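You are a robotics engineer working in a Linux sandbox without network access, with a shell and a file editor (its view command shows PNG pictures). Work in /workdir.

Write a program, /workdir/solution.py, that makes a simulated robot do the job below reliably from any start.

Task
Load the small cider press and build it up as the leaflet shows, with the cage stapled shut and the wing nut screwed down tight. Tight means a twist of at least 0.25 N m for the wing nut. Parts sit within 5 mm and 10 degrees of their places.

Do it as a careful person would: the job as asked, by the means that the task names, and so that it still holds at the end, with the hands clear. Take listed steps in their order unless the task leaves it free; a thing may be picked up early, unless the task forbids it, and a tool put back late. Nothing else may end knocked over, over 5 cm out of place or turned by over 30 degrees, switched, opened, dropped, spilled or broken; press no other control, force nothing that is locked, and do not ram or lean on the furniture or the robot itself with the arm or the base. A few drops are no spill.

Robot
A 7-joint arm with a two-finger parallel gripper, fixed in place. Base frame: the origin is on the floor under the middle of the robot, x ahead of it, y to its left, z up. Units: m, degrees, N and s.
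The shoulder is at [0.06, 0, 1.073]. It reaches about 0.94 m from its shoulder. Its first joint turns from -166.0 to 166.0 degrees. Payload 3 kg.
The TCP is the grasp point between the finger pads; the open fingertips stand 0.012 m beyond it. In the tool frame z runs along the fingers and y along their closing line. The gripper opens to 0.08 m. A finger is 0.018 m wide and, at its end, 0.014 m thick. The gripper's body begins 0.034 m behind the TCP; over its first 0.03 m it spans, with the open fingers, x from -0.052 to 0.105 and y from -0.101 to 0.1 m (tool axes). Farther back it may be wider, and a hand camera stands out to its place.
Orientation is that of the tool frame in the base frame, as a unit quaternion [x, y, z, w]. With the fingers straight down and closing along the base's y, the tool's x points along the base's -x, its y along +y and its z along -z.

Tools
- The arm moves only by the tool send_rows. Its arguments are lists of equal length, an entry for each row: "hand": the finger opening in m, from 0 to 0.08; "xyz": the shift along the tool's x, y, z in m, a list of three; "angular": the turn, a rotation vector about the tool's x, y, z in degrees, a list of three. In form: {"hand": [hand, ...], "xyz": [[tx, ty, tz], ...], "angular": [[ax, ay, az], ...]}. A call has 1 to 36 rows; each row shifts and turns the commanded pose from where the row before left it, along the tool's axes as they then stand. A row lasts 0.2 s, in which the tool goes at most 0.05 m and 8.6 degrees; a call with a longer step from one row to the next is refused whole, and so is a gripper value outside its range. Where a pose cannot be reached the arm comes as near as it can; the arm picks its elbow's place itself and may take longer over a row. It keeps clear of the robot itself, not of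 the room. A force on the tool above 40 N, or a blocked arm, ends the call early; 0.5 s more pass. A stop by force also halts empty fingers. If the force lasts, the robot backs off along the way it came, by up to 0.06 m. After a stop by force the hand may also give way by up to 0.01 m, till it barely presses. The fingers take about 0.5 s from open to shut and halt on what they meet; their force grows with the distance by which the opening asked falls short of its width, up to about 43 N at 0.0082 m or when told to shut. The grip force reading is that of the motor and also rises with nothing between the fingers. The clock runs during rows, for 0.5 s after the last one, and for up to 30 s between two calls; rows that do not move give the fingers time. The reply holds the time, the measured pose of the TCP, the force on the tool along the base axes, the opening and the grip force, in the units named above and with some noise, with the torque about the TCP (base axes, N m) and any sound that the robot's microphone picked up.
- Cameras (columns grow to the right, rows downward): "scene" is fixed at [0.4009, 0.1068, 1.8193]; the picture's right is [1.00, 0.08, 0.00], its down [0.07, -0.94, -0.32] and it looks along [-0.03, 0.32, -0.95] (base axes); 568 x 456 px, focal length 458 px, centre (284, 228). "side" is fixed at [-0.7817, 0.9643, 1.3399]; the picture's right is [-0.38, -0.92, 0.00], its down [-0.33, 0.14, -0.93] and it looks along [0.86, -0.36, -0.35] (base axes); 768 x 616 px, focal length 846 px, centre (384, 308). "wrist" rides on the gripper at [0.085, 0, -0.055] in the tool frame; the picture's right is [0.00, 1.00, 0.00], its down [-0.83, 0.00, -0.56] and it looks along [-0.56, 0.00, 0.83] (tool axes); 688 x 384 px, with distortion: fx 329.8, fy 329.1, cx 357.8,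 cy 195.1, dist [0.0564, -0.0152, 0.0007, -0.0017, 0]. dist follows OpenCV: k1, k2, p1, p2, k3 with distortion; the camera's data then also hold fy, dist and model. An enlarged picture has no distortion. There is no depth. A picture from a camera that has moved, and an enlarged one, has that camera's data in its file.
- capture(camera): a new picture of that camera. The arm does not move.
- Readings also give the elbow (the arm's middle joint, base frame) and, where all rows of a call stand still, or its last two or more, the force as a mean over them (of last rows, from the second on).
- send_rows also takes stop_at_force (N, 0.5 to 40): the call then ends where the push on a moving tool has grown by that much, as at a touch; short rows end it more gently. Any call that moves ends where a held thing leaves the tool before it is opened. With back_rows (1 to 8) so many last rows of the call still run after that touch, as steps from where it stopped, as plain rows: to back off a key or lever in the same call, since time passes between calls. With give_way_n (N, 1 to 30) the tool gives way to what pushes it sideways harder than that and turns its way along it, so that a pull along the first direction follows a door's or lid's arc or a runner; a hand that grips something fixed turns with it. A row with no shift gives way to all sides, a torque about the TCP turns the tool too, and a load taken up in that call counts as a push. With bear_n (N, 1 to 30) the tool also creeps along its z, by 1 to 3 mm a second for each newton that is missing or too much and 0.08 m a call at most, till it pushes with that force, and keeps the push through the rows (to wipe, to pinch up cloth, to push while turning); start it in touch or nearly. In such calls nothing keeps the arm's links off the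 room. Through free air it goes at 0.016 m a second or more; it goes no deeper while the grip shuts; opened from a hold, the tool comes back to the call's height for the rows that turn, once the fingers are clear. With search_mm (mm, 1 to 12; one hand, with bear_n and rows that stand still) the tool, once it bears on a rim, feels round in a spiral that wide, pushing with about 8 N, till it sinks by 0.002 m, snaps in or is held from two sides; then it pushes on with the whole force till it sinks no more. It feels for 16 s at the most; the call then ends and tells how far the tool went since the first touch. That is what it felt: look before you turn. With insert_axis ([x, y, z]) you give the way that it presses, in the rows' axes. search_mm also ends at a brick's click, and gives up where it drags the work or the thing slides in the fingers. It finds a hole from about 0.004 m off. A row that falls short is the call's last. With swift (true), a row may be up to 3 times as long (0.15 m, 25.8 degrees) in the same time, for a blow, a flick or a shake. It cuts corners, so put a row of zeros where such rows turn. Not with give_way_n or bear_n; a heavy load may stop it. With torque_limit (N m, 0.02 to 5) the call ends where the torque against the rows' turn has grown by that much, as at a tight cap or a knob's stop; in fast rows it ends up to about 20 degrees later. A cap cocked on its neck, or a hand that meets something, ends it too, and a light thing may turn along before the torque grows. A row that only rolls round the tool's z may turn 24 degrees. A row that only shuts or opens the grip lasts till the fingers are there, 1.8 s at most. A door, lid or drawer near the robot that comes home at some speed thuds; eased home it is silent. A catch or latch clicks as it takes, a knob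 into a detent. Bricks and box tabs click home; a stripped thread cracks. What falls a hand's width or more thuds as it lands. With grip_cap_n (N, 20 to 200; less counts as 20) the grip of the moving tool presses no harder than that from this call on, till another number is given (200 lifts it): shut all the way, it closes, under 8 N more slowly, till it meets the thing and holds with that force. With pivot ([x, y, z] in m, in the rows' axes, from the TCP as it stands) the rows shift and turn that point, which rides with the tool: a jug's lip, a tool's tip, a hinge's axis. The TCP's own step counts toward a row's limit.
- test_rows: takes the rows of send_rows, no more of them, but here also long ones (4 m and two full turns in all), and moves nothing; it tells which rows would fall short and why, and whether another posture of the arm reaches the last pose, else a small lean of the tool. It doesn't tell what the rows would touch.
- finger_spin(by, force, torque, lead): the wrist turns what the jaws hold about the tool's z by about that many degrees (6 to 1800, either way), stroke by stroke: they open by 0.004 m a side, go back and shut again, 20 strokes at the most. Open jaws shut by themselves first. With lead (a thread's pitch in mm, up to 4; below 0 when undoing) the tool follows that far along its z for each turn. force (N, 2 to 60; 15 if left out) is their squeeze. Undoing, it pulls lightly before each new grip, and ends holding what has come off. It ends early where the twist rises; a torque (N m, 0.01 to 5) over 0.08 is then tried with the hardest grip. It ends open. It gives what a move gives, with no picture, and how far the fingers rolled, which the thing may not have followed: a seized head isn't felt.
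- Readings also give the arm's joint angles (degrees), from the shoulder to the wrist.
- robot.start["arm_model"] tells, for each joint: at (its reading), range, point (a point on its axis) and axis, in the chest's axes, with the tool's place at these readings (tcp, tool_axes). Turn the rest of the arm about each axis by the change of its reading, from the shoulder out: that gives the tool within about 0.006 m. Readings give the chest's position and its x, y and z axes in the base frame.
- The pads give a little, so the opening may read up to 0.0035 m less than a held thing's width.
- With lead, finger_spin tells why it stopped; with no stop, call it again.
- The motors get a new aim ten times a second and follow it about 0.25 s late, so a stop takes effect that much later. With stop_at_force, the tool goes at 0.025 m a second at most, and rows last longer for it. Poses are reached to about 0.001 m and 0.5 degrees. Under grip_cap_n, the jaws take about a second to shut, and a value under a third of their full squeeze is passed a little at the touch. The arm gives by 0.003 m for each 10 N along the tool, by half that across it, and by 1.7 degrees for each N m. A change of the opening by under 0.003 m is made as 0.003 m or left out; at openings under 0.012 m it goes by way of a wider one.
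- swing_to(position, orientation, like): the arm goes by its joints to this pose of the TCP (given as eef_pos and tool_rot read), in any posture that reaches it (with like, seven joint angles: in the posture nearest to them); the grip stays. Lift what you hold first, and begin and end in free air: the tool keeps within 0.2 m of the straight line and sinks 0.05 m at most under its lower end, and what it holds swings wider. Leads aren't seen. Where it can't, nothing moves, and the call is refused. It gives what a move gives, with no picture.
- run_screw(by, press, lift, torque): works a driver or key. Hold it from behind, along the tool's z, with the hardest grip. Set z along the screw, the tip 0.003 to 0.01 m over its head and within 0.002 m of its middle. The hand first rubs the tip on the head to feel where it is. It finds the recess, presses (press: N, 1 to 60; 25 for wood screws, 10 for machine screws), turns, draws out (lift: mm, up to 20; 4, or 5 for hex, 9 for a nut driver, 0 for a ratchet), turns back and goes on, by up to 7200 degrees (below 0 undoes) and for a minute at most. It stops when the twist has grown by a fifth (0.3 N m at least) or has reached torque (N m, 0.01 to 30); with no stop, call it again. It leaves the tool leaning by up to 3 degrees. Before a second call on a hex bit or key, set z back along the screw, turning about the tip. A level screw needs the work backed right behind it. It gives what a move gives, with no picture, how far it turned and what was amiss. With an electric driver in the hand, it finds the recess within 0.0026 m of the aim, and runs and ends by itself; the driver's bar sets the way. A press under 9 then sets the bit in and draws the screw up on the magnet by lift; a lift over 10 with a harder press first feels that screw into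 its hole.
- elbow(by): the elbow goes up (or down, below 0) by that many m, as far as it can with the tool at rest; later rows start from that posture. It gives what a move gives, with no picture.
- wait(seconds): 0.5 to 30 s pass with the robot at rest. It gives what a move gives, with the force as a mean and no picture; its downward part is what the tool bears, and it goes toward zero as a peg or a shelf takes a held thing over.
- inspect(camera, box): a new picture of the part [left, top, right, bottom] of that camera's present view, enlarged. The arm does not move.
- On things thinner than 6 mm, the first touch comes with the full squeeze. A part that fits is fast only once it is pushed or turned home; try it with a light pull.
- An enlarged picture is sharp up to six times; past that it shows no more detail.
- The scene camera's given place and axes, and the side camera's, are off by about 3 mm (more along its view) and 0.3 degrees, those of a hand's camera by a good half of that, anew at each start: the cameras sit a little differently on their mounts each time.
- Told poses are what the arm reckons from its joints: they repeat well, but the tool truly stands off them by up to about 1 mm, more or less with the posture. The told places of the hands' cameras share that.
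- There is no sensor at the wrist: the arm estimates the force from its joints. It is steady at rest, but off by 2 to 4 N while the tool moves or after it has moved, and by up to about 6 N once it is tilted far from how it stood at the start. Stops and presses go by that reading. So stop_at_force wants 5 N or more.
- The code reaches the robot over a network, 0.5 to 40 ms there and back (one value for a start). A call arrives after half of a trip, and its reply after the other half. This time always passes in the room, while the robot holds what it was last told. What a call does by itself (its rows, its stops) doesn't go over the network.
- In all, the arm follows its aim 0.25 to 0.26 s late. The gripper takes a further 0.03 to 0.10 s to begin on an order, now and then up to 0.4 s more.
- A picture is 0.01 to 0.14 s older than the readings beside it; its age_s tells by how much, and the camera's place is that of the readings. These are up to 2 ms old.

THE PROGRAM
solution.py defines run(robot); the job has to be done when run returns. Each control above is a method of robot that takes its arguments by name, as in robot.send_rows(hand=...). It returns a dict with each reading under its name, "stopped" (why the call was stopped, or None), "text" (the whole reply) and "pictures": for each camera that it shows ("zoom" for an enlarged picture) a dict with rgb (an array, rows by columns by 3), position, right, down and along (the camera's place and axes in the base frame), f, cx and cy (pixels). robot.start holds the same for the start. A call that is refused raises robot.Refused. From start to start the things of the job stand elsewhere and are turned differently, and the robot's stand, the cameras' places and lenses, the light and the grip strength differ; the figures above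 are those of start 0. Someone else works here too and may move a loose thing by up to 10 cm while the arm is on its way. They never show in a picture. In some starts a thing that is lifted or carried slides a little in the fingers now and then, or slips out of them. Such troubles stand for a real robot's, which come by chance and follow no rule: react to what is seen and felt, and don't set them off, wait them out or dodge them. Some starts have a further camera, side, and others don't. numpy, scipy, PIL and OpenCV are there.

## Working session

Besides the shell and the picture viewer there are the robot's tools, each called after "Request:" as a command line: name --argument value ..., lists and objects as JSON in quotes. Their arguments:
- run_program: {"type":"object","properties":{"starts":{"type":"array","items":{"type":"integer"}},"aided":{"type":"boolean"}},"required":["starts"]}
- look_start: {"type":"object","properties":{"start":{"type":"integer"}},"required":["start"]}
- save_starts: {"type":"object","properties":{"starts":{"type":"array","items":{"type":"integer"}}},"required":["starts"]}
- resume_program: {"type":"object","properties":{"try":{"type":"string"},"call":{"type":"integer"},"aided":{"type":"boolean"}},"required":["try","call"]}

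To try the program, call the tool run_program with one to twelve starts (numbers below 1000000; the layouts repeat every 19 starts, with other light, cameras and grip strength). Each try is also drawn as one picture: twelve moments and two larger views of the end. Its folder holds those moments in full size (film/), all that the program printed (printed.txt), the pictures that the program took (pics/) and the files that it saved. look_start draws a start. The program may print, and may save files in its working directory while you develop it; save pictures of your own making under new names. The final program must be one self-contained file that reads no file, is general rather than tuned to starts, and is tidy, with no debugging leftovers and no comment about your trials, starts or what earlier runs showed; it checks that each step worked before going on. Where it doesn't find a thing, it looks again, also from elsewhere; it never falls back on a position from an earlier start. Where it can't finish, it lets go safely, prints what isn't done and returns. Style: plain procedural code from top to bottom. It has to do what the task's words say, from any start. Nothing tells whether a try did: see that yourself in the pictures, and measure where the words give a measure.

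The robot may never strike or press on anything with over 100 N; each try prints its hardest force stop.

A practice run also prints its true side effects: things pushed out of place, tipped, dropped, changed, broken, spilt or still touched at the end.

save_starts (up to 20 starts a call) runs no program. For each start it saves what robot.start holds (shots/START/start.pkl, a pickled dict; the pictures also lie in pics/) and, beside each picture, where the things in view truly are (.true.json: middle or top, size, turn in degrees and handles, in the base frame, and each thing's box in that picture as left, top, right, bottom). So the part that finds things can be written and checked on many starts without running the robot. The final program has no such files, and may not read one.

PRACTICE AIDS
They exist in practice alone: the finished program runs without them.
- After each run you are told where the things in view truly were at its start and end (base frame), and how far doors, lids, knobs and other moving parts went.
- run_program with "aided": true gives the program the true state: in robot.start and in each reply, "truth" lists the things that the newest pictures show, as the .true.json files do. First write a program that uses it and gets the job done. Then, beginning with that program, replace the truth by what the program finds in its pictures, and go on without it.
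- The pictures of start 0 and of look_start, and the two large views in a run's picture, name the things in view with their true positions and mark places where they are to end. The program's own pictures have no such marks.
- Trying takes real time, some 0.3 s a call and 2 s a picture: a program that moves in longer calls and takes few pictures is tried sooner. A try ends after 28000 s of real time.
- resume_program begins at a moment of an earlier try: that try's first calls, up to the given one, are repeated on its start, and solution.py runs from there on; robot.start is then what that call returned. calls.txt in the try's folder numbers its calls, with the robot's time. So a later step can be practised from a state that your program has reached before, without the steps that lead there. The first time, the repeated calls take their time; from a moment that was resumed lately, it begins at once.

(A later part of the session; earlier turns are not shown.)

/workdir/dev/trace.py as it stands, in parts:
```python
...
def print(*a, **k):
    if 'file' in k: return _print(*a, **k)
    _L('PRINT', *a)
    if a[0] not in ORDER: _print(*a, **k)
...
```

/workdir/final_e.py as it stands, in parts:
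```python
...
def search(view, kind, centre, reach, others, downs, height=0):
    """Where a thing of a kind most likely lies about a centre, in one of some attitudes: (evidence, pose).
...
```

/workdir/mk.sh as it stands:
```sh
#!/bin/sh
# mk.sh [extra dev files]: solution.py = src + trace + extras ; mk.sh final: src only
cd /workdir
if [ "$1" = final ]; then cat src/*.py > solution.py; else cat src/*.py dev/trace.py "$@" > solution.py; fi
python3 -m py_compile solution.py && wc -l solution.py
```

Request:
run_program --starts '[158,62,6,5]'

```text
start 158: the program ran to its end; ended at 231 s after 198 calls; force stops 0; side effects: none; picture: runs/094_start158/film.png
truly, at the start (base frame, m): pulp bundle middle [0.218, 0.456, 0.771], turned 129.0 degrees; cage half middle [0.345, 0.686, 0.786], turned 149.0 degrees; cage staple middle [-0.001, 0.723, 0.767], turned -49.0 degrees; half-moon board middle [0.217, 0.636, 0.758], turned 117.0 degrees; press block middle [0.358, 0.808, 0.75], turned 32.0 degrees; pulp bundle middle [0.43, 0.258, 0.771], turned -36.0 degrees; cage half middle [0.6, 0.467, 0.786], turned 132.0 degrees; cage staple middle [0.041, 0.76, 0.767], turned -49.0 degrees; half-moon board middle [0.481, 0.384, 0.758], turned 15.0 degrees; press block middle [0.675, 0.131, 0.75], turned -145.0 degrees; pressure plate middle [0.539, 0.193, 0.75], turned -136.0 degrees; wing nut middle [0.67, 0.37, 0.755], turned -142.0 degrees
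truly, at the end (base frame, m): pulp bundle middle [0.218, 0.456, 0.771], turned 129.0 degrees; cage half middle [0.345, 0.686, 0.786], turned 149.0 degrees; cage staple middle [-0.001, 0.723, 0.767], turned -49.0 degrees; half-moon board middle [0.217, 0.636, 0.758], turned 117.0 degrees; press block middle [0.358, 0.808, 0.75], turned 32.0 degrees; pulp bundle middle [0.43, 0.258, 0.771], turned -36.0 degrees; cage half middle [0.6, 0.467, 0.786], turned 132.0 degrees; cage staple middle [0.041, 0.76, 0.767], turned -49.0 degrees; half-moon board middle [0.481, 0.384, 0.758], turned 15.0 degrees; press block middle [0.675, 0.131, 0.75], turned -145.0 degrees; pressure plate middle [0.54, 0.196, 0.75], turned -136.0 degrees; wing nut middle [0.67, 0.37, 0.755], turned -142.0 degrees
The press is built up and the wing nut is tight.

start 62: the program ran to its end; ended at 46 s after 34 calls; force stops 0; side effects: none; picture: runs/094_start62/film.png
truly, at the start (base frame, m): pulp bundle middle [0.146, 0.365, 0.771], turned 172.0 degrees; cage half middle [0.075, 0.587, 0.786], turned 30.0 degrees; cage staple middle [-0.133, 0.478, 0.767], turned 2.0 degrees; half-moon board middle [0.252, 0.677, 0.758], turned 32.0 degrees; press block middle [0.021, 0.447, 0.75], turned -140.0 degrees; pulp bundle middle [0.611, 0.338, 0.771], turned 4.0 degrees; cage half middle [0.421, 0.592, 0.786], turned 17.0 degrees; cage staple middle [-0.135, 0.534, 0.767], turned 2.0 degrees; half-moon board middle [0.479, 0.479, 0.758], turned 164.0 degrees; press block middle [0.408, 0.359, 0.75], turned 18.0 degrees; pressure plate middle [0.676, 0.618, 0.75], turned 118.0 degrees; wing nut middle [0.609, 0.471, 0.755], turned -45.0 degrees
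truly, at the end (base frame, m): pulp bundle middle [0.146, 0.365, 0.771], turned 172.0 degrees; cage half middle [0.075, 0.587, 0.786], turned 30.0 degrees; cage staple middle [-0.133, 0.478, 0.767], turned 2.0 degrees; half-moon board middle [0.252, 0.677, 0.758], turned 32.0 degrees; press block middle [0.021, 0.447, 0.75], turned -140.0 degrees; pulp bundle middle [0.611, 0.338, 0.771], turned 4.0 degrees; cage half middle [0.421, 0.592, 0.786], turned 17.0 degrees; cage staple middle [-0.135, 0.534, 0.767], turned 2.0 degrees; half-moon board middle [0.479, 0.479, 0.758], turned 164.0 degrees; press block middle [0.408, 0.359, 0.75], turned 18.0 degrees; pressure plate middle [0.762, 0.595, 0.75], turned 124.0 degrees; wing nut middle [0.609, 0.471, 0.755], turned -45.0 degrees
The press is built up and the wing nut is tight.

start 6: the program ran to its end; ended at 219 s after 180 calls; force stops 0; side effects: none; picture: runs/094_start6/film.png
truly, at the start (base frame, m): pulp bundle middle [0.218, 0.456, 0.771], turned 129.0 degrees; cage half middle [0.345, 0.686, 0.786], turned 149.0 degrees; cage staple middle [-0.001, 0.723, 0.767], turned -49.0 degrees; half-moon board middle [0.217, 0.636, 0.758], turned 117.0 degrees; press block middle [0.358, 0.808, 0.75], turned 32.0 degrees; pulp bundle middle [0.43, 0.258, 0.771], turned -36.0 degrees; cage half middle [0.6, 0.467, 0.786], turned 132.0 degrees; cage staple middle [0.041, 0.76, 0.767], turned -49.0 degrees; half-moon board middle [0.481, 0.384, 0.758], turned 15.0 degrees; press block middle [0.675, 0.131, 0.75], turned -145.0 degrees; pressure plate middle [0.539, 0.193, 0.75], turned -136.0 degrees; wing nut middle [0.67, 0.37, 0.755], turned -142.0 degrees
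truly, at the end (base frame, m): pulp bundle middle [0.218, 0.456, 0.771], turned 129.0 degrees; cage half middle [0.345, 0.686, 0.786], turned 149.0 degrees; cage staple middle [-0.001, 0.723, 0.767], turned -49.0 degrees; half-moon board middle [0.217, 0.636, 0.758], turned 117.0 degrees; press block middle [0.358, 0.808, 0.75], turned 32.0 degrees; pulp bundle middle [0.43, 0.258, 0.771], turned -36.0 degrees; cage half middle [0.6, 0.467, 0.786], turned 132.0 degrees; cage staple middle [0.041, 0.76, 0.767], turned -49.0 degrees; half-moon board middle [0.481, 0.384, 0.758], turned 15.0 degrees; press block middle [0.675, 0.131, 0.75], turned -145.0 degrees; pressure plate middle [0.542, 0.195, 0.75], turned -127.0 degrees; wing nut middle [0.67, 0.37, 0.755], turned -142.0 degrees
The press is built up and the wing nut is tight.

start 5: the program ran to its end; ended at 109 s after 76 calls; force stops 0; side effects: none; picture: runs/094_start5/film.png
truly, at the start (base frame, m): pulp bundle middle [0.146, 0.365, 0.771], turned 172.0 degrees; cage half middle [0.075, 0.587, 0.786], turned 30.0 degrees; cage staple middle [-0.133, 0.478, 0.767], turned 2.0 degrees; half-moon board middle [0.252, 0.677, 0.758], turned 32.0 degrees; press block middle [0.021, 0.447, 0.75], turned -140.0 degrees; pulp bundle middle [0.61, 0.338, 0.771], turned 4.0 degrees; cage half middle [0.421, 0.592, 0.786], turned 17.0 degrees; cage staple middle [-0.135, 0.534, 0.767], turned 2.0 degrees; half-moon board middle [0.479, 0.479, 0.758], turned 164.0 degrees; press block middle [0.408, 0.359, 0.75], turned 18.0 degrees; pressure plate middle [0.676, 0.618, 0.75], turned 118.0 degrees; wing nut middle [0.608, 0.471, 0.755], turned -45.0 degrees
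truly, at the end (base frame, m): pulp bundle middle [0.146, 0.365, 0.771], turned 172.0 degrees; cage half middle [0.075, 0.587, 0.786], turned 30.0 degrees; cage staple middle [-0.133, 0.478, 0.767], turned 2.0 degrees; half-moon board middle [0.252, 0.677, 0.758], turned 32.0 degrees; press block middle [0.021, 0.447, 0.75], turned -140.0 degrees; pulp bundle middle [0.61, 0.338, 0.771], turned 4.0 degrees; cage half middle [0.421, 0.592, 0.786], turned 17.0 degrees; cage staple middle [-0.135, 0.534, 0.767], turned 2.0 degrees; half-moon board middle [0.479, 0.479, 0.758], turned 164.0 degrees; press block middle [0.408, 0.359, 0.75], turned 18.0 degrees; pressure plate middle [0.676, 0.618, 0.75], turned 119.0 degrees; wing nut middle [0.608, 0.471, 0.755], turned -45.0 degrees
The press is built up and the wing nut is tight.
```

```bash
cd /workdir && for s in 158 6 5 62; do echo "=== $s"; python3 - $s <<'EOF'
import re,sys
out=''
for l in open(f'/workdir/runs/094_start{sys.argv[1]}/log.txt'):
    m=re.search(r'== pick plate .* lean (-?\d+)',l)
    if m: print(out); out=f'lean {m[1]}:'; held=False; continue
    if 'LAB' in l or 'look round' in l: out+=' | '+l.split('] ',1)[1].strip()
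    m=re.search(r'hold v\d+ (\w+) (\[.*?\]) (\[.*?\])',l)
    if m: out+=f' hold {m[2]}'; held=True
    m=re.search(r'\. (\d+) rows err \[(.*?)\] \S+ z (\S+) F \[(.*?)\] M .* w (\S+) ',l)
    if m and out.startswith('lean') and not held and float(m[3])<30: out+=f' z{m[3]}/F{m[4].split()[2]}/w{m[5]}'
print(out)
EOF
done
```

```text
=== 158

lean 0: z23.5/F0.1/w0.042 z23.3/F0.1/w0.042 z24.5/F-0.3/w0.042 z24.4/F-0.33/w0.0272 hold [0.  0.2 0. ] hold [-0.  0. -0.]
lean 9: z24.7/F1.3/w0.0422 z24.0/F1.3/w0.0422 z24.0/F1.42/w0.0273 hold [-0.   0.3  0. ] hold [ 0. -0.  0.]
lean 17: z24.0/F0.2/w0.0423 z24.0/F0.5/w0.0423 z23.8/F0.2/w0.0423 z23.8/F0.98/w0.0273 hold [-0.2  0.1 -0.2] hold [-0. -0.  0.]
lean -17: z23.9/F1./w0.0423 z24.0/F1.08/w0.0273 hold [0.  0.1 0. ] hold [ 0.  0. -0.]
lean 31: z24.7/F0.9/w0.0423 z24.5/F2./w0.0423 z24.4/F1.7/w0.0423 z24.5/F2.23/w0.0273 hold [0.1 0.2 0.2] hold [0. 0. 0.]
lean 38: z24.6/F2.8/w0.0423 z24.6/F2.7/w0.0423 z24.6/F4.5/w0.0423 z24.6/F0.7/w0.0423 z24.8/F-0.37/w0.0273 hold [0.4 0.2 0.4] hold [ 0. -0.  0.]
lean 52: z24.1/F0.2/w0.0423 z24.1/F-0.76/w0.0273 hold [0.1 0.2 0.2] hold [-0.  0. -0.]
lean 9: z24.6/F0.7/w0.0423 z24.4/F-0.1/w0.0423 z23.4/F0./w0.0423 z23.3/F0.56/w0.0273 hold [-0.   0.1 -0. ] hold [-0.  0. -0.]
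=== 6

lean 0: z23.8/F0.2/w0.0422 z23.9/F0.6/w0.0422 z23.9/F0.62/w0.0281 hold [-0.1  0.2 -0.1] hold [ 0.  0. -0.]
lean 9: z24.3/F-0.3/w0.0422 z23.6/F-1.6/w0.0422 z23.7/F-1.9/w0.0422 z24.1/F-1.76/w0.0274 hold [-0.3  0.2 -0.3] hold [0. 0. 0.]
lean 17: z23.9/F1.8/w0.0425 z23.8/F0.69/w0.0274 hold [-0.2  0.2 -0.2] hold [-0.  0. -0.]
lean -17: z23.9/F-0.6/w0.0414 z23.9/F-0.6/w0.0414 z24.1/F-0.4/w0.0414 z23.9/F0.29/w0.0274 | LAB pick failed -17 | == look round ['plate'] t 125.5
lean 31: z24.7/F0.6/w0.0422 | LAB pick failed 31 | == look round ['plate'] t 144.7
lean 38: z24.5/F4.5/w0.0422 z24.5/F4.6/w0.0422 z24.2/F5.3/w0.0422 z24.5/F0.7/w0.0422 z24.5/F0.09/w0.0278 hold [0.3 0.2 0.3] hold [-0. -0. -0.]
lean 52: z23.8/F0.9/w0.0414 z23.8/F0.9/w0.0414 z23.8/F0.1/w0.0414 z23.8/F0.15/w0.0274 hold [-0.1  0.3 -0.1] hold [0. 0. 0.]
lean 9: z24.3/F-0.1/w0.0425 z23.8/F-0.4/w0.0425 z23.8/F-0.31/w0.0274 hold [-0.1  0.2 -0.2] hold [0. 0. 0.]
=== 5
 | LAB no pick 0 | LAB no pick 9 | LAB no pick 17 | LAB no pick -17
lean 31: z24.9/F-0.9/w0.0422 z24.8/F0.6/w0.0422 z24.8/F2./w0.0422 z24.9/F2.72/w0.0279 hold [ 0.2 -0.2  0.3] hold [-0. -0. -0.]
lean 38: z24.7/F1.1/w0.0418 z24.7/F2./w0.0418 z24.8/F4.7/w0.0415 z24.9/F4.43/w0.0279 hold [-0.  -0.1 -0. ] hold [-0.  0. -0.]
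lean 52: | LAB pick failed 52 | LAB no pick 9
=== 62
 | LAB no pick 0 | LAB no pick 9 | LAB no pick 17 | LAB no pick -17 | LAB no pick 31
lean 38: | LAB pick failed 38 | LAB no pick 52 | LAB no pick 9
```

```bash
cd /workdir && awk '/lean -17/,/lean 38/' runs/094_start6/log.txt | cut -c1-185; grep -A12 "lean 52" runs/094_start5/log.txt | cut -c1-170
```

```text
[87 99s] == pick plate [0.541, 0.194, 0.75] at [ 0.  0. 24.] lean -17 skew (0, 0) cost 0.4 aside [0. 0. 0.] t 105.6
[88 102s]   . 24 rows err [-0.1  0.7  0.1] 0.4 z 94.1 F [-1.4  1.3  0.6] M [-0.19 -0.06 -0.06] w 0.0314 q [ -15   30   36  120  -15   52 -150]
[91 104s]   . elbow [ -15   30   36  120  -15   52 -150] [  18   25    3  121    6   51 -165] [0.6 0.2 0.1] [-0.2 -0.   0. ]
[92 104s]   . 1 rows err [-0.3  0.   0.6] 0.2 z 94.6 F [ 0.38  1.65 -0.95] M [-0.18  0.22  0.05] w 0.0414 q [  18   24    3  121    6   51 -165]
[93 105s] refit v20 plate 0.86 [-0.3 -0.3  0. ] [-0.   0.  -1.2]
[94 106s]   . 10 rows err [ 0.   0.7 -0.1] 0.1 z 51.9 F [-0.1  0.8 -0.5] M [-0.16  0.12  0.24] w 0.0414 q [  17   30    3  120    5   46 -165]
[95 107s] refit v21 plate 0.8 [-0.1 -0.1  0. ] [-0.   0.  -1.6]
[96 108s]   . 6 rows err [-0.3  0.6 -0.1] 0.1 z 23.9 F [-1.9  0.2 -0.6] M [ 0.01 -0.07  0.14] w 0.0414 q [  17   34    4  120    5   43 -165]
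[97 108s]   . 2 rows err [-0.4  0.6 -0.1] 0.1 z 23.9 F [-1.9  0.2 -0.6] M [ 0.02 -0.07  0.13] w 0.0414 q [  17   34    4  120    5   43 -165]
[98 109s]   . 2 rows err [ 0.3 -1.   0.1] 0.1 z 24.1 F [-1.5 -0.1 -0.4] M [0.03 0.01 0.06] w 0.0414 q [  17   34    4  120    5   43 -165]
[99 110s]   . 1 rows err [ 0.2 -1.  -0.1] 0.1 z 23.9 F [-2.08  0.38  0.29] M [-0.23 -0.09  0.03] w 0.0274 q [  17   33    4  120    5   43 -165]
[100 112s]   ! send_rows {} ['stopped in row 7: the held thing left the tool']
[100 112s]   . 7 rows err [-0.2 -0.7  0.3] 0.2 z 57.3 F [ 0.1  2.2 -1.2] M [-0.29  0.1  -0.01] w 0.0 q [  18   29    2  121    6   46 -166]
[101 112s]   . 1 rows err [ 0.  -0.1  0. ] 0.0 z 57.3 F [ 0.05  2.22 -1.19] M [-0.28  0.09 -0.03] w 0.03 q [  18   29    2  121    6   46 -166]
[101 112s] LAB pick failed -17
[101 112s] == look round ['plate'] t 125.5
[102 113s]   . 5 rows err [-0.5 -0.3 -0.8] 0.1 z 81.5 F [ 0.3  0.9 -0.8] M [-0.2   0.22  0.06] w 0.03 q [  18   26    3  121    6   49 -165]
[103 114s]   . 4 rows err [-0.2  0.1  0.2] 0.2 z 160.2 F [ 0.5  0.2 -0.6] M [-0.18  0.23  0.08] w 0.03 q [  17   17    4  121    5   58 -164]
[104 116s]   . 23 rows err [-0.5  0.1  0.1] 0.4 z 218.9 F [-0.6  0.6 -0.8] M [-0.12  0.12 -0.08] w 0.03 q [ 26   6  -4 126   0  62   0]
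[105 118s] found v22 [('plate', [0.542, 0.195, 0.751], 8, None)]
[105 118s] == pick plate [0.542, 0.195, 0.751] at [ 0.  0. 24.] lean 31 skew (0, 0) cost 0.4 aside [0. 0. 0.] t 133.6
[106 119s]   . 3 rows err [ 0.4 -0.4 -0.1] 0.3 z 93.9 F [-1.9  0.3  0.2] M [-0.05 -0.06  0.08] w 0.03 q [ 26  32  -7 107  10  71   6]
[107 119s]   . 1 rows err [-0.6 -0.1 -0.3] 0.3 z 93.7 F [-2.14  0.59  0.08] M [-0.07 -0.09  0.06] w 0.0422 q [ 27  32  -7 108  10  71   6]
[108 120s] refit v23 plate 0.81 [-0.3  0.   0. ] [ 0.  -0.  -6.2]
[109 121s]   . 10 rows err [ 0.4  0.1 -0.2] 0.3 z 51.8 F [-0.2  0.8 -0.2] M [-0.11  0.15  0.13] w 0.0422 q [ 26  37  -6 107  11  67   5]
[110 122s] refit v24 plate 0.79 [-0.1  0.1 -0. ] [-0. -0. -2.]
[111 125s]   ! send_rows {'stop_at_force': 12} ['stopped in row 6: the force on the tool changed by as much as was asked']
[111 125s]   . 6 rows err [0.2 0.1 0.7] 0.3 z 24.7 F [-1.4 -0.4  0.6] M [0.05 0.   0.04] w 0.0422 q [ 26  41  -6 106  11  65   5]
[112 125s]   . 5 rows err [ 0.  -0.2  0.1] 0.1 z 49.8 F [ 0.   3.  -0.8] M [-0.43  0.17  0.15] w 0.0422 q [ 26  38  -6 107  11  67   5]
[113 126s]   . 3 rows err [-0.7 -0.6 -0.5] 0.3 z 93.5 F [ 0.9  0.5 -1. ] M [ 0.    0.24 -0.14] w 0.0422 q [ 26  32  -6 108  10  71   6]
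[113 126s] LAB pick failed 31
[113 126s] == look round ['plate'] t 144.7
[114 127s]   . 5 rows err [-0.1 -0.3 -0.1] 0.2 z 118.9 F [-1.4  0.5 -0.8] M [-0.13  0.05 -0.02] w 0.0422 q [ 26  30  -7 108  10  74   6]
[115 127s]   . 3 rows err [-0.8 -0.2 -0.3] 0.2 z 159.7 F [-0.5  0.2 -1.8] M [-0.13  0.2  -0.05] w 0.0422 q [ 26  26  -7 107   9  78   7]
[116 128s]   . 3 rows err [-0.6  0.1 -0.8] 0.3 z 218.0 F [-0.7 -1.1 -0.4] M [-0.05 -0.01 -0.04] w 0.0422 q [ 28   6  -6 126   1  62   0]
[117 129s] found v25 [('plate', [0.542, 0.195, 0.751], 10, None)]
[117 129s] == pick plate [0.542, 0.195, 0.751] at [ 0.  0. 24.] lean 38 skew (0, 0) cost 0.5 aside [0. 0. 0.] t 148.5
[73 88s] == pick plate [0.676, 0.617, 0.75] at [ 0.  0. 24.] lean 52 skew (0, 0) cost 1.3 aside [0. 0. 0.] t 85.5
[73 106s] travel failed [  46.2   69.8   -1.1   53.5  -35.2   26.6 -125.9] [-2.5  1.   2.2] [-42.1 -13.2  42.1]
[74 115s]   . 1 rows err [0.3 0.6 0. ] 0.3 z 96.9 F [ 2.1  0.3 -1.3] M [ 0.04  0.19 -0.01] w 0.032 q [  46   69   -1   54  -35   27 -126]
[74 115s] LAB pick failed 52
[74 115s] LAB no pick 9
[74 115s] PRINT The press is built up and the wing nut is tight.
[75 116s]   . 5 rows err [ 0.   0.5 -0.8] 0.3 z 121.1 F [ 0.1  1.5 -1.4] M [-0.1  -0.08 -0.12] w 0.032 q [  46   66    0   57  -35   28 -126]
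[76 117s]   . 9 rows err [1.9 0.3 0.1] 0.4 z 300.1 F [1.4 1.3 0.4] M [ 0.03  0.17 -0.11] w 0.032 q [  44   51    6   57  -32   41 -135]
[76 117s] end 108.9
```

```bash
cd /workdir && ./mk.sh final && cp solution.py final_f.py && rm -rf src_old15 && cp -r src src_old15 && awk 'length > 150 {print FILENAME": "FNR": "length}' solution.py; diff final_e.py final_f.py
```

```text
2345 solution.py
1119c1119
<     plate=[((0, 0, 22.5), a, 28, 0) for a in range(0, 180, 20)],
---
>     plate=[((0, 0, 24), a, 28, 0) for a in range(0, 180, 20)],
1745c1745
<     least = 0.1 if kind == 'cage' and not fallen(thing) else 0.2  # a black hoop may fill much of the picture
---
>     least = 0.2 if fallen(thing) else 0.1  # close by, a shaded side or a black hoop may fill much of the picture
1949c1949
<         seen = find_near(w, wrist_view(w), thing)
---
>         free, seen = w['force'][2], find_near(w, wrist_view(w), thing)
1958a1959,1961
>     push = w['force'][2] - free
>     if push > 4:  # the fingertips bear on something, and would scrape over it as they close
>         send(w, [raised(w['aim'], (0.5 + 0.2 * push) * MM)])
```

Request:
run_program --starts '[159,160,161,162,163,164,165,166,167,168,169,170]'

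```text
start 159: the program ran to its end; ended at 317 s after 192 calls; force stops 0; side effects: none; picture: runs/095_start159/film.png
truly, at the start (base frame, m): pulp bundle middle [0.293, 0.429, 0.771], turned 150.0 degrees; cage half middle [0.554, 0.575, 0.786], turned -47.0 degrees; cage staple middle [0.284, 0.623, 0.767], turned -10.0 degrees; half-moon board middle [0.189, 0.746, 0.758], turned -117.0 degrees; press block middle [0.082, 0.637, 0.75], turned -128.0 degrees; pulp bundle middle [0.519, 0.189, 0.771], turned 124.0 degrees; cage half middle [0.662, 0.386, 0.786], turned -37.0 degrees; cage staple middle [0.294, 0.678, 0.767], turned -10.0 degrees; half-moon board middle [0.574, 0.307, 0.758], turned -77.0 degrees; press block middle [0.378, 0.309, 0.75], turned 46.0 degrees; pressure plate middle [0.764, 0.18, 0.75], turned 123.0 degrees; wing nut middle [0.689, 0.498, 0.755], turned -24.0 degrees
truly, at the end (base frame, m): pulp bundle middle [0.481, 0.482, 0.815], turned -45.0 degrees; cage half middle [0.485, 0.483, 0.83], turned -44.0 degrees; cage staple middle [0.571, 0.662, 0.762], turned -63.0 degrees; half-moon board middle [0.189, 0.746, 0.758], turned -117.0 degrees; press block middle [0.082, 0.637, 0.75], turned -128.0 degrees; pulp bundle middle [0.439, 0.439, 0.815], turned 135.0 degrees; cage half middle [0.436, 0.434, 0.83], turned 135.0 degrees; cage staple middle [0.407, 0.512, 0.871], turned -45.0 degrees; half-moon board middle [0.574, 0.307, 0.758], turned -77.0 degrees; press block middle [0.378, 0.309, 0.75], turned 46.0 degrees; pressure plate middle [0.764, 0.18, 0.75], turned 123.0 degrees; wing nut middle [0.689, 0.498, 0.755], turned -24.0 degrees; leaflet middle [0.72, 0.68, 0.873], turned -49.0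 degrees; staple block middle [0.289, 0.651, 0.753], turned -10.0 degrees
Not done: no staple can be reached. Still to be fitted: staple, board, block, plate, nut.

start 160: the program ran to its end; ended at 884 s after 548 calls; force stops 0; side effects: none; picture: runs/095_start160/film.png
truly, at the start (base frame, m): pulp bundle middle [0.629, 0.229, 0.771], turned -38.0 degrees; cage half middle [0.852, 0.171, 0.786], turned 34.0 degrees; cage staple middle [0.74, 0.297, 0.767], turned -65.0 degrees; half-moon board middle [0.856, -0.005, 0.758], turned 39.0 degrees; press block middle [0.778, 0.439, 0.75], turned -146.0 degrees; pulp bundle middle [0.547, 0.037, 0.771], turned 107.0 degrees; cage half middle [0.713, -0.401, 0.786], turned -84.0 degrees; cage staple middle [0.791, 0.321, 0.767], turned -65.0 degrees; half-moon board middle [0.919, -0.215, 0.758], turned -171.0 degrees; press block middle [0.671, -0.149, 0.75], turned -84.0 degrees; pressure plate middle [0.565, -0.218, 0.75], turned 153.0 degrees; wing nut middle [0.562, -0.423, 0.755], turned 52.0 degrees
truly, at the end (base frame, m): pulp bundle middle [0.731, 0.0, 0.815], turned -90.0 degrees; cage half middle [0.665, 0.0, 0.83], turned 91.0 degrees; cage staple middle [0.7, 0.076, 0.871], turned -90.0 degrees; half-moon board middle [0.67, 0.0, 0.864], turned 90.0 degrees; press block middle [0.7, 0.02, 0.888], turned -90.0 degrees; pulp bundle middle [0.669, 0.001, 0.815], turned 90.0 degrees; cage half middle [0.736, 0.0, 0.83], turned -90.0 degrees; cage staple middle [0.701, -0.076, 0.871], turned -90.0 degrees; half-moon board middle [0.732, 0.001, 0.864], turned -90.0 degrees; press block middle [0.701, -0.019, 0.888], turned -90.0 degrees; pressure plate middle [0.701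, 0.001, 0.908], turned 141.0 degrees; wing nut middle [0.7, 0.0, 0.934], turned -135.0 degrees; staple block middle [0.767, 0.31, 0.753], turned -65.0 degrees
The press is built up and the wing nut is tight.

start 161: the program ran to its end; ended at 738 s after 482 calls; force stops 0; side effects: none; picture: runs/095_start161/film.png
truly, at the start (base frame, m): pulp bundle middle [0.542, 0.254, 0.771], turned 71.0 degrees; cage half middle [0.84, 0.386, 0.786], turned -31.0 degrees; cage staple middle [0.619, 0.449, 0.767], turned -103.0 degrees; half-moon board middle [0.869, 0.214, 0.758], turned -136.0 degrees; press block middle [0.667, 0.211, 0.75], turned -83.0 degrees; pulp bundle middle [0.625, -0.129, 0.771], turned -123.0 degrees; cage half middle [0.844, 0.032, 0.786], turned -122.0 degrees; cage staple middle [0.673, 0.436, 0.767], turned -103.0 degrees; half-moon board middle [0.61, -0.285, 0.758], turned -39.0 degrees; press block middle [0.581, 0.106, 0.75], turned 113.0 degrees; pressure plate middle [0.785, -0.355, 0.75], turned 161.0 degrees; wing nut middle [0.81, -0.148, 0.755], turned -53.0 degrees
truly, at the end (base frame, m): pulp bundle middle [0.67, 0.05, 0.815], turned 90.0 degrees; cage half middle [0.735, 0.05, 0.83], turned -90.0 degrees; cage staple middle [0.7, 0.124, 0.871], turned -90.0 degrees; half-moon board middle [0.669, 0.051, 0.864], turned 90.0 degrees; press block middle [0.702, 0.031, 0.888], turned -91.0 degrees; pulp bundle middle [0.731, 0.049, 0.815], turned -90.0 degrees; cage half middle [0.665, 0.049, 0.83], turned 90.0 degrees; cage staple middle [0.7, -0.027, 0.871], turned -90.0 degrees; half-moon board middle [0.731, 0.049, 0.864], turned -90.0 degrees; press block middle [0.7, 0.068, 0.888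], turned 88.0 degrees; pressure plate middle [0.7, 0.05, 0.908], turned 149.0 degrees; wing nut middle [0.7, 0.05, 0.934], turned -74.0 degrees
The press is built up and the wing nut is tight.

start 162: the program ran to its end; ended at 736 s after 448 calls; force stops 0; side effects: none; picture: runs/095_start162/film.png
truly, at the start (base frame, m): pulp bundle middle [0.4, 0.383, 0.771], turned 67.0 degrees; cage half middle [0.359, 0.775, 0.786], turned -50.0 degrees; cage staple middle [0.174, 0.595, 0.767], turned -68.0 degrees; half-moon board middle [0.338, 0.477, 0.758], turned -155.0 degrees; press block middle [0.155, 0.711, 0.75], turned 104.0 degrees; pulp bundle middle [0.537, 0.246, 0.771], turned -125.0 degrees; cage half middle [0.794, 0.352, 0.786], turned 128.0 degrees; cage staple middle [0.226, 0.615, 0.767], turned -68.0 degrees; half-moon board middle [0.653, 0.325, 0.758], turned 145.0 degrees; press block middle [0.629, 0.154, 0.75], turned 118.0 degrees; pressure plate middle [0.708, 0.039, 0.75], turned -44.0 degrees; wing nut middle [0.789, 0.087, 0.755], turned -109.0 degrees
truly, at the end (base frame, m): pulp bundle middle [0.509, 0.438, 0.815], turned 135.0 degrees; cage half middle [0.555, 0.485, 0.83], turned -45.0 degrees; cage staple middle [0.478, 0.513, 0.871], turned 136.0 degrees; half-moon board middle [0.554, 0.482, 0.864], turned -45.0 degrees; press block middle [0.518, 0.473, 0.888], turned 134.0 degrees; pulp bundle middle [0.553, 0.483, 0.815], turned -44.0 degrees; cage half middle [0.506, 0.435, 0.83], turned 134.0 degrees; cage staple middle [0.584, 0.405, 0.871], turned -43.0 degrees; half-moon board middle [0.508, 0.438, 0.864], turned 135.0 degrees; press block middle [0.544, 0.446, 0.888], turned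 134.0 degrees; pressure plate middle [0.531, 0.459, 0.908], turned -38.0 degrees; wing nut middle [0.53, 0.46, 0.934], turned -109.0 degrees; staple block middle [0.2, 0.605, 0.753], turned -69.0 degrees; leaflet middle [0.739, 0.712, 0.873], turned -49.0 degrees
The press is built up and the wing nut is tight.

start 163: the program ran to its end; ended at 699 s after 440 calls; force stops 0; side effects: none; picture: runs/095_start163/film.png
truly, at the start (base frame, m): pulp bundle middle [0.228, 0.522, 0.771], turned 34.0 degrees; cage half middle [0.36, 0.704, 0.786], turned 137.0 degrees; cage staple middle [0.191, 0.753, 0.767], turned -23.0 degrees; half-moon board middle [0.314, 0.385, 0.758], turned 1.0 degrees; press block middle [0.155, 0.607, 0.75], turned -121.0 degrees; pulp bundle middle [0.626, 0.075, 0.771], turned 147.0 degrees; cage half middle [0.66, 0.435, 0.786], turned 47.0 degrees; cage staple middle [0.213, 0.804, 0.767], turned -23.0 degrees; half-moon board middle [0.536, 0.579, 0.758], turned -77.0 degrees; press block middle [0.511, 0.371, 0.75], turned -172.0 degrees; pressure plate middle [0.772, 0.13, 0.75], turned -50.0 degrees; wing nut middle [0.484, 0.246, 0.755], turned -39.0 degrees
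truly, at the end (base frame, m): pulp bundle middle [0.446, 0.516, 0.815], turned -44.0 degrees; cage half middle [0.4, 0.47, 0.83], turned 134.0 degrees; cage staple middle [0.478, 0.44, 0.871], turned -46.0 degrees; half-moon board middle [0.401, 0.472, 0.864], turned 135.0 degrees; press block middle [0.438, 0.481, 0.888], turned -45.0 degrees; pulp bundle middle [0.402, 0.473, 0.815], turned 135.0 degrees; cage half middle [0.45, 0.518, 0.83], turned -45.0 degrees; cage staple middle [0.371, 0.548, 0.871], turned -46.0 degrees; half-moon board middle [0.447, 0.517, 0.864], turned -45.0 degrees; press block middle [0.412, 0.51, 0.888], turned -45.0 degrees; pressure plate middle [0.424, 0.495, 0.908], turned -46.0 degrees; wing nut middle [0.424, 0.495, 0.934], turned -64.0 degrees
The press is built up and the wing nut is tight.

start 164: the program ran to its end; ended at 577 s after 384 calls; force stops 0; side effects: none; picture: runs/095_start164/film.png
truly, at the start (base frame, m): pulp bundle middle [0.246, 0.452, 0.771], turned 155.0 degrees; cage half middle [0.342, 0.731, 0.786], turned -149.0 degrees; cage staple middle [0.111, 0.734, 0.767], turned -7.0 degrees; half-moon board middle [0.409, 0.616, 0.758], turned 134.0 degrees; press block middle [0.155, 0.53, 0.75], turned -61.0 degrees; pulp bundle middle [0.505, 0.288, 0.771], turned 97.0 degrees; cage half middle [0.714, 0.392, 0.786], turned 96.0 degrees; cage staple middle [0.118, 0.789, 0.767], turned -7.0 degrees; half-moon board middle [0.744, 0.101, 0.758], turned -152.0 degrees; press block middle [0.569, 0.339, 0.75], turned 41.0 degrees; pressure plate middle [0.577, 0.101, 0.75], turned -138.0 degrees; wing nut middle [0.624, 0.21, 0.755], turned -88.0 degrees
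truly, at the end (base frame, m): pulp bundle middle [0.403, 0.473, 0.815], turned 135.0 degrees; cage half middle [0.449, 0.519, 0.83], turned -45.0 degrees; cage staple middle [0.479, 0.441, 0.871], turned -46.0 degrees; half-moon board middle [0.448, 0.517, 0.865], turned -45.0 degrees; press block middle [0.413, 0.509, 0.888], turned -45.0 degrees; pulp bundle middle [0.447, 0.517, 0.815], turned -45.0 degrees; cage half middle [0.401, 0.47, 0.83], turned 135.0 degrees; cage staple middle [0.372, 0.547, 0.871], turned -45.0 degrees; half-moon board middle [0.403, 0.472, 0.864], turned 135.0 degrees; press block middle [0.439, 0.481, 0.888], turned 135.0 degrees; pressure plate middle [0.425, 0.494, 0.908], turned -151.0 degrees; wing nut middle [0.424, 0.495, 0.934], turned -89.0 degrees
The press is built up and the wing nut is tight.

start 165: the program ran to its end; ended at 727 s after 462 calls; force stops 0; side effects: none; picture: runs/095_start165/film.png
truly, at the start (base frame, m): pulp bundle middle [0.187, 0.453, 0.771], turned -153.0 degrees; cage half middle [0.475, 0.581, 0.786], turned 167.0 degrees; cage staple middle [0.209, 0.668, 0.767], turned -28.0 degrees; half-moon board middle [0.265, 0.564, 0.758], turned 82.0 degrees; press block middle [0.039, 0.604, 0.75], turned -94.0 degrees; pulp bundle middle [0.237, 0.384, 0.771], turned 43.0 degrees; cage half middle [0.591, 0.437, 0.786], turned -156.0 degrees; cage staple middle [0.235, 0.718, 0.767], turned -28.0 degrees; half-moon board middle [0.394, 0.282, 0.758], turned 105.0 degrees; press block middle [0.613, 0.206, 0.75], turned -65.0 degrees; pressure plate middle [0.625, 0.034, 0.75], turned 119.0 degrees; wing nut middle [0.444, 0.131, 0.755], turned 124.0 degrees
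truly, at the end (base frame, m): pulp bundle middle [0.367, 0.438, 0.815], turned 135.0 degrees; cage half middle [0.364, 0.434, 0.83], turned 135.0 degrees; cage staple middle [0.335, 0.513, 0.871], turned -44.0 degrees; half-moon board middle [0.367, 0.437, 0.864], turned 135.0 degrees; press block middle [0.402, 0.446, 0.888], turned -44.0 degrees; pulp bundle middle [0.41, 0.482, 0.815], turned -44.0 degrees; cage half middle [0.414, 0.485, 0.83], turned -44.0 degrees; cage staple middle [0.443, 0.406, 0.871], turned -46.0 degrees; half-moon board middle [0.411, 0.482, 0.864], turned -45.0 degrees; press block middle [0.377, 0.473, 0.888], turned -44.0 degrees; pressure plate middle [0.389, 0.461, 0.908], turned 134.0 degrees; wing nut middle [0.389, 0.46, 0.934], turned 125.0 degrees; staple block middle [0.222, 0.693, 0.753], turned -28.0 degrees
The press is built up and the wing nut is tight.

start 166: the program ran to its end; ended at 631 s after 419 calls; force stops 0; side effects: none; picture: runs/095_start166/film.png
truly, at the start (base frame, m): pulp bundle middle [0.225, 0.594, 0.771], turned 52.0 degrees; cage half middle [0.226, 0.738, 0.786], turned -151.0 degrees; cage staple middle [0.091, 0.584, 0.767], turned -36.0 degrees; half-moon board middle [0.0, 0.734, 0.758], turned -7.0 degrees; press block middle [0.212, 0.48, 0.75], turned 114.0 degrees; pulp bundle middle [0.372, 0.34, 0.771], turned -3.0 degrees; cage half middle [0.532, 0.478, 0.786], turned -137.0 degrees; cage staple middle [0.124, 0.63, 0.767], turned -36.0 degrees; half-moon board middle [0.591, 0.309, 0.758], turned -91.0 degrees; press block middle [0.704, 0.363, 0.75], turned -117.0 degrees; pressure plate middle [0.576, 0.1, 0.75], turned -116.0 degrees; wing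 nut middle [0.651, 0.477, 0.755], turned -159.0 degrees
truly, at the end (base frame, m): pulp bundle middle [0.367, 0.508, 0.815], turned 135.0 degrees; cage half middle [0.364, 0.506, 0.83], turned 135.0 degrees; cage staple middle [0.335, 0.585, 0.871], turned -45.0 degrees; half-moon board middle [0.412, 0.554, 0.864], turned -45.0 degrees; press block middle [0.402, 0.518, 0.888], turned 134.0 degrees; pulp bundle middle [0.41, 0.551, 0.815], turned -45.0 degrees; cage half middle [0.413, 0.556, 0.83], turned -45.0 degrees; cage staple middle [0.442, 0.477, 0.871], turned -44.0 degrees; half-moon board middle [0.366, 0.509, 0.864], turned 135.0 degrees; press block middle [0.376, 0.545, 0.888], turned -45.0 degrees; pressure plate middle [0.39, 0.531, 0.908], turned -100.0 degrees; wing nut middle [0.389, 0.53, 0.934], turned -179.0 degrees; staple block middle [0.108, 0.607, 0.753], turned -36.0 degrees; leaflet middle [0.575, 0.765, 0.873], turned -42.0 degrees
The press is built up and the wing nut is tight.

start 167: the program ran to its end; ended at 736 s after 487 calls; force stops 0; side effects: none; picture: runs/095_start167/film.png
truly, at the start (base frame, m): pulp bundle middle [0.165, 0.557, 0.771], turned 38.0 degrees; cage half middle [0.336, 0.6, 0.786], turned -140.0 degrees; cage staple middle [0.14, 0.67, 0.767], turned -15.0 degrees; half-moon board middle [0.401, 0.528, 0.758], turned -139.0 degrees; press block middle [0.012, 0.635, 0.75], turned -66.0 degrees; pulp bundle middle [0.43, 0.219, 0.771], turned 100.0 degrees; cage half middle [0.547, 0.362, 0.786], turned 61.0 degrees; cage staple middle [0.154, 0.724, 0.767], turned -15.0 degrees; half-moon board middle [0.568, 0.17, 0.758], turned 52.0 degrees; press block middle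 [0.63, 0.05, 0.75], turned 25.0 degrees; pressure plate middle [0.808, 0.202, 0.75], turned 64.0 degrees; wing nut middle [0.682, 0.21, 0.755], turned 163.0 degrees
truly, at the end (base frame, m): pulp bundle middle [0.41, 0.41, 0.815], turned -46.0 degrees; cage half middle [0.363, 0.366, 0.83], turned 135.0 degrees; cage staple middle [0.335, 0.443, 0.871], turned -45.0 degrees; half-moon board middle [0.41, 0.413, 0.864], turned -45.0 degrees; press block middle [0.402, 0.378, 0.888], turned -43.0 degrees; pulp bundle middle [0.367, 0.367, 0.815], turned 136.0 degrees; cage half middle [0.412, 0.414, 0.83], turned -45.0 degrees; cage staple middle [0.44, 0.337, 0.871], turned 136.0 degrees; half-moon board middle [0.367, 0.369, 0.864], turned 135.0 degrees; press block middle [0.374, 0.403, 0.888], turned 137.0 degrees; pressure plate middle [0.388, 0.389, 0.908], turned 69.0 degrees; wing nut middle [0.389, 0.389, 0.934], turned 149.0 degrees
The press is built up and the wing nut is tight.

start 168: the program ran to its end; ended at 670 s after 443 calls; force stops 0; side effects: none; picture: runs/095_start168/film.png
truly, at the start (base frame, m): pulp bundle middle [0.198, 0.59, 0.771], turned 139.0 degrees; cage half middle [0.524, 0.667, 0.786], turned 146.0 degrees; cage staple middle [0.161, 0.693, 0.767], turned -42.0 degrees; half-moon board middle [0.343, 0.77, 0.758], turned -78.0 degrees; press block middle [0.152, 0.832, 0.75], turned -77.0 degrees; pulp bundle middle [0.39, 0.389, 0.771], turned -30.0 degrees; cage half middle [0.738, 0.444, 0.786], turned 95.0 degrees; cage staple middle [0.199, 0.734, 0.767], turned -42.0 degrees; half-moon board middle [0.634, 0.35, 0.758], turned -37.0 degrees; press block middle [0.79, 0.24, 0.75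], turned -20.0 degrees; pressure plate middle [0.547, 0.214, 0.75], turned -73.0 degrees; wing nut middle [0.701, 0.219, 0.755], turned -45.0 degrees
truly, at the end (base frame, m): pulp bundle middle [0.473, 0.472, 0.815], turned 135.0 degrees; cage half middle [0.519, 0.52, 0.83], turned -46.0 degrees; cage staple middle [0.441, 0.55, 0.871], turned 137.0 degrees; half-moon board middle [0.473, 0.472, 0.864], turned 135.0 degrees; press block middle [0.482, 0.509, 0.888], turned -43.0 degrees; pulp bundle middle [0.516, 0.517, 0.815], turned -45.0 degrees; cage half middle [0.469, 0.47, 0.83], turned 134.0 degrees; cage staple middle [0.547, 0.44, 0.871], turned -44.0 degrees; half-moon board middle [0.517, 0.519, 0.864], turned -46.0 degrees; press block middle [0.509, 0.483, 0.888], turned -43.0 degrees; pressure plate middle [0.494, 0.496, 0.908], turned -90.0 degrees; wing nut middle [0.495, 0.495, 0.934], turned -62.0 degrees
The press is built up and the wing nut is tight.

start 169: the program ran to its end; ended at 823 s after 535 calls; force stops 0; side effects: none; picture: runs/095_start169/film.png
truly, at the start (base frame, m): pulp bundle middle [0.339, 0.514, 0.771], turned -75.0 degrees; cage half middle [0.508, 0.628, 0.786], turned 79.0 degrees; cage staple middle [0.286, 0.661, 0.767], turned -28.0 degrees; half-moon board middle [0.157, 0.747, 0.758], turned 71.0 degrees; press block middle [0.212, 0.609, 0.75], turned 37.0 degrees; pulp bundle middle [0.691, 0.255, 0.771], turned -50.0 degrees; cage half middle [0.897, 0.277, 0.786], turned 36.0 degrees; cage staple middle [0.312, 0.711, 0.767], turned -28.0 degrees; half-moon board middle [0.415, 0.353, 0.758], turned 144.0 degrees; press block middle [0.544, 0.326, 0.75], turned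 30.0 degrees; pressure plate middle [0.61, 0.177, 0.75], turned -103.0 degrees; wing nut middle [0.687, 0.431, 0.755], turned 9.0 degrees; staple block middle [0.299, 0.686, 0.753], turned -28.0 degrees
truly, at the end (base frame, m): pulp bundle middle [0.509, 0.439, 0.815], turned 135.0 degrees; cage half middle [0.506, 0.435, 0.83], turned 134.0 degrees; cage staple middle [0.583, 0.406, 0.871], turned -45.0 degrees; half-moon board middle [0.554, 0.482, 0.864], turned -45.0 degrees; press block middle [0.544, 0.445, 0.888], turned -46.0 degrees; pulp bundle middle [0.553, 0.481, 0.815], turned -44.0 degrees; cage half middle [0.556, 0.484, 0.83], turned -46.0 degrees; cage staple middle [0.478, 0.514, 0.871], turned -45.0 degrees; half-moon board middle [0.508, 0.438, 0.864], turned 135.0 degrees; press block middle [0.518, 0.474, 0.888], turned 134.0 degrees; pressure plate middle [0.53, 0.46, 0.908], turned -118.0 degrees; wing nut middle [0.53, 0.46, 0.934], turned 5.0 degrees
The press is built up and the wing nut is tight.

start 170: the program ran to its end; ended at 623 s after 407 calls; force stops 0; side effects: none; picture: runs/095_start170/film.png
truly, at the start (base frame, m): pulp bundle middle [0.266, 0.686, 0.771], turned 64.0 degrees; cage half middle [0.484, 0.685, 0.786], turned -100.0 degrees; cage staple middle [0.116, 0.696, 0.767], turned -45.0 degrees; half-moon board middle [0.27, 0.526, 0.758], turned -7.0 degrees; press block middle [0.263, 0.796, 0.75], turned 128.0 degrees; pulp bundle middle [0.45, 0.364, 0.771], turned 98.0 degrees; cage half middle [0.762, 0.349, 0.786], turned -176.0 degrees; cage staple middle [0.155, 0.736, 0.767], turned -45.0 degrees; half-moon board middle [0.564, 0.295, 0.758], turned 50.0 degrees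; press block middle [0.37, 0.321, 0.75], turned -150.0 degrees; pressure plate middle [0.704, 0.135, 0.75], turned -47.0 degrees; wing nut middle [0.507, 0.205, 0.755], turned 139.0 degrees
truly, at the end (base frame, m): pulp bundle middle [0.481, 0.552, 0.815], turned -45.0 degrees; cage half middle [0.484, 0.556, 0.83], turned -44.0 degrees; cage staple middle [0.406, 0.585, 0.871], turned -46.0 degrees; half-moon board middle [0.483, 0.555, 0.864], turned -45.0 degrees; press block middle [0.473, 0.517, 0.888], turned 136.0 degrees; pulp bundle middle [0.438, 0.509, 0.815], turned 135.0 degrees; cage half middle [0.435, 0.507, 0.83], turned 136.0 degrees; cage staple middle [0.514, 0.478, 0.871], turned -45.0 degrees; half-moon board middle [0.439, 0.509, 0.864], turned 135.0 degrees; press block middle [0.446, 0.544, 0.888], turned -44.0 degrees; pressure plate middle [0.46, 0.531, 0.908], turned -61.0 degrees; wing nut middle [0.46, 0.53, 0.934], turned 120.0 degrees
The press is built up and the wing nut is tight.
```

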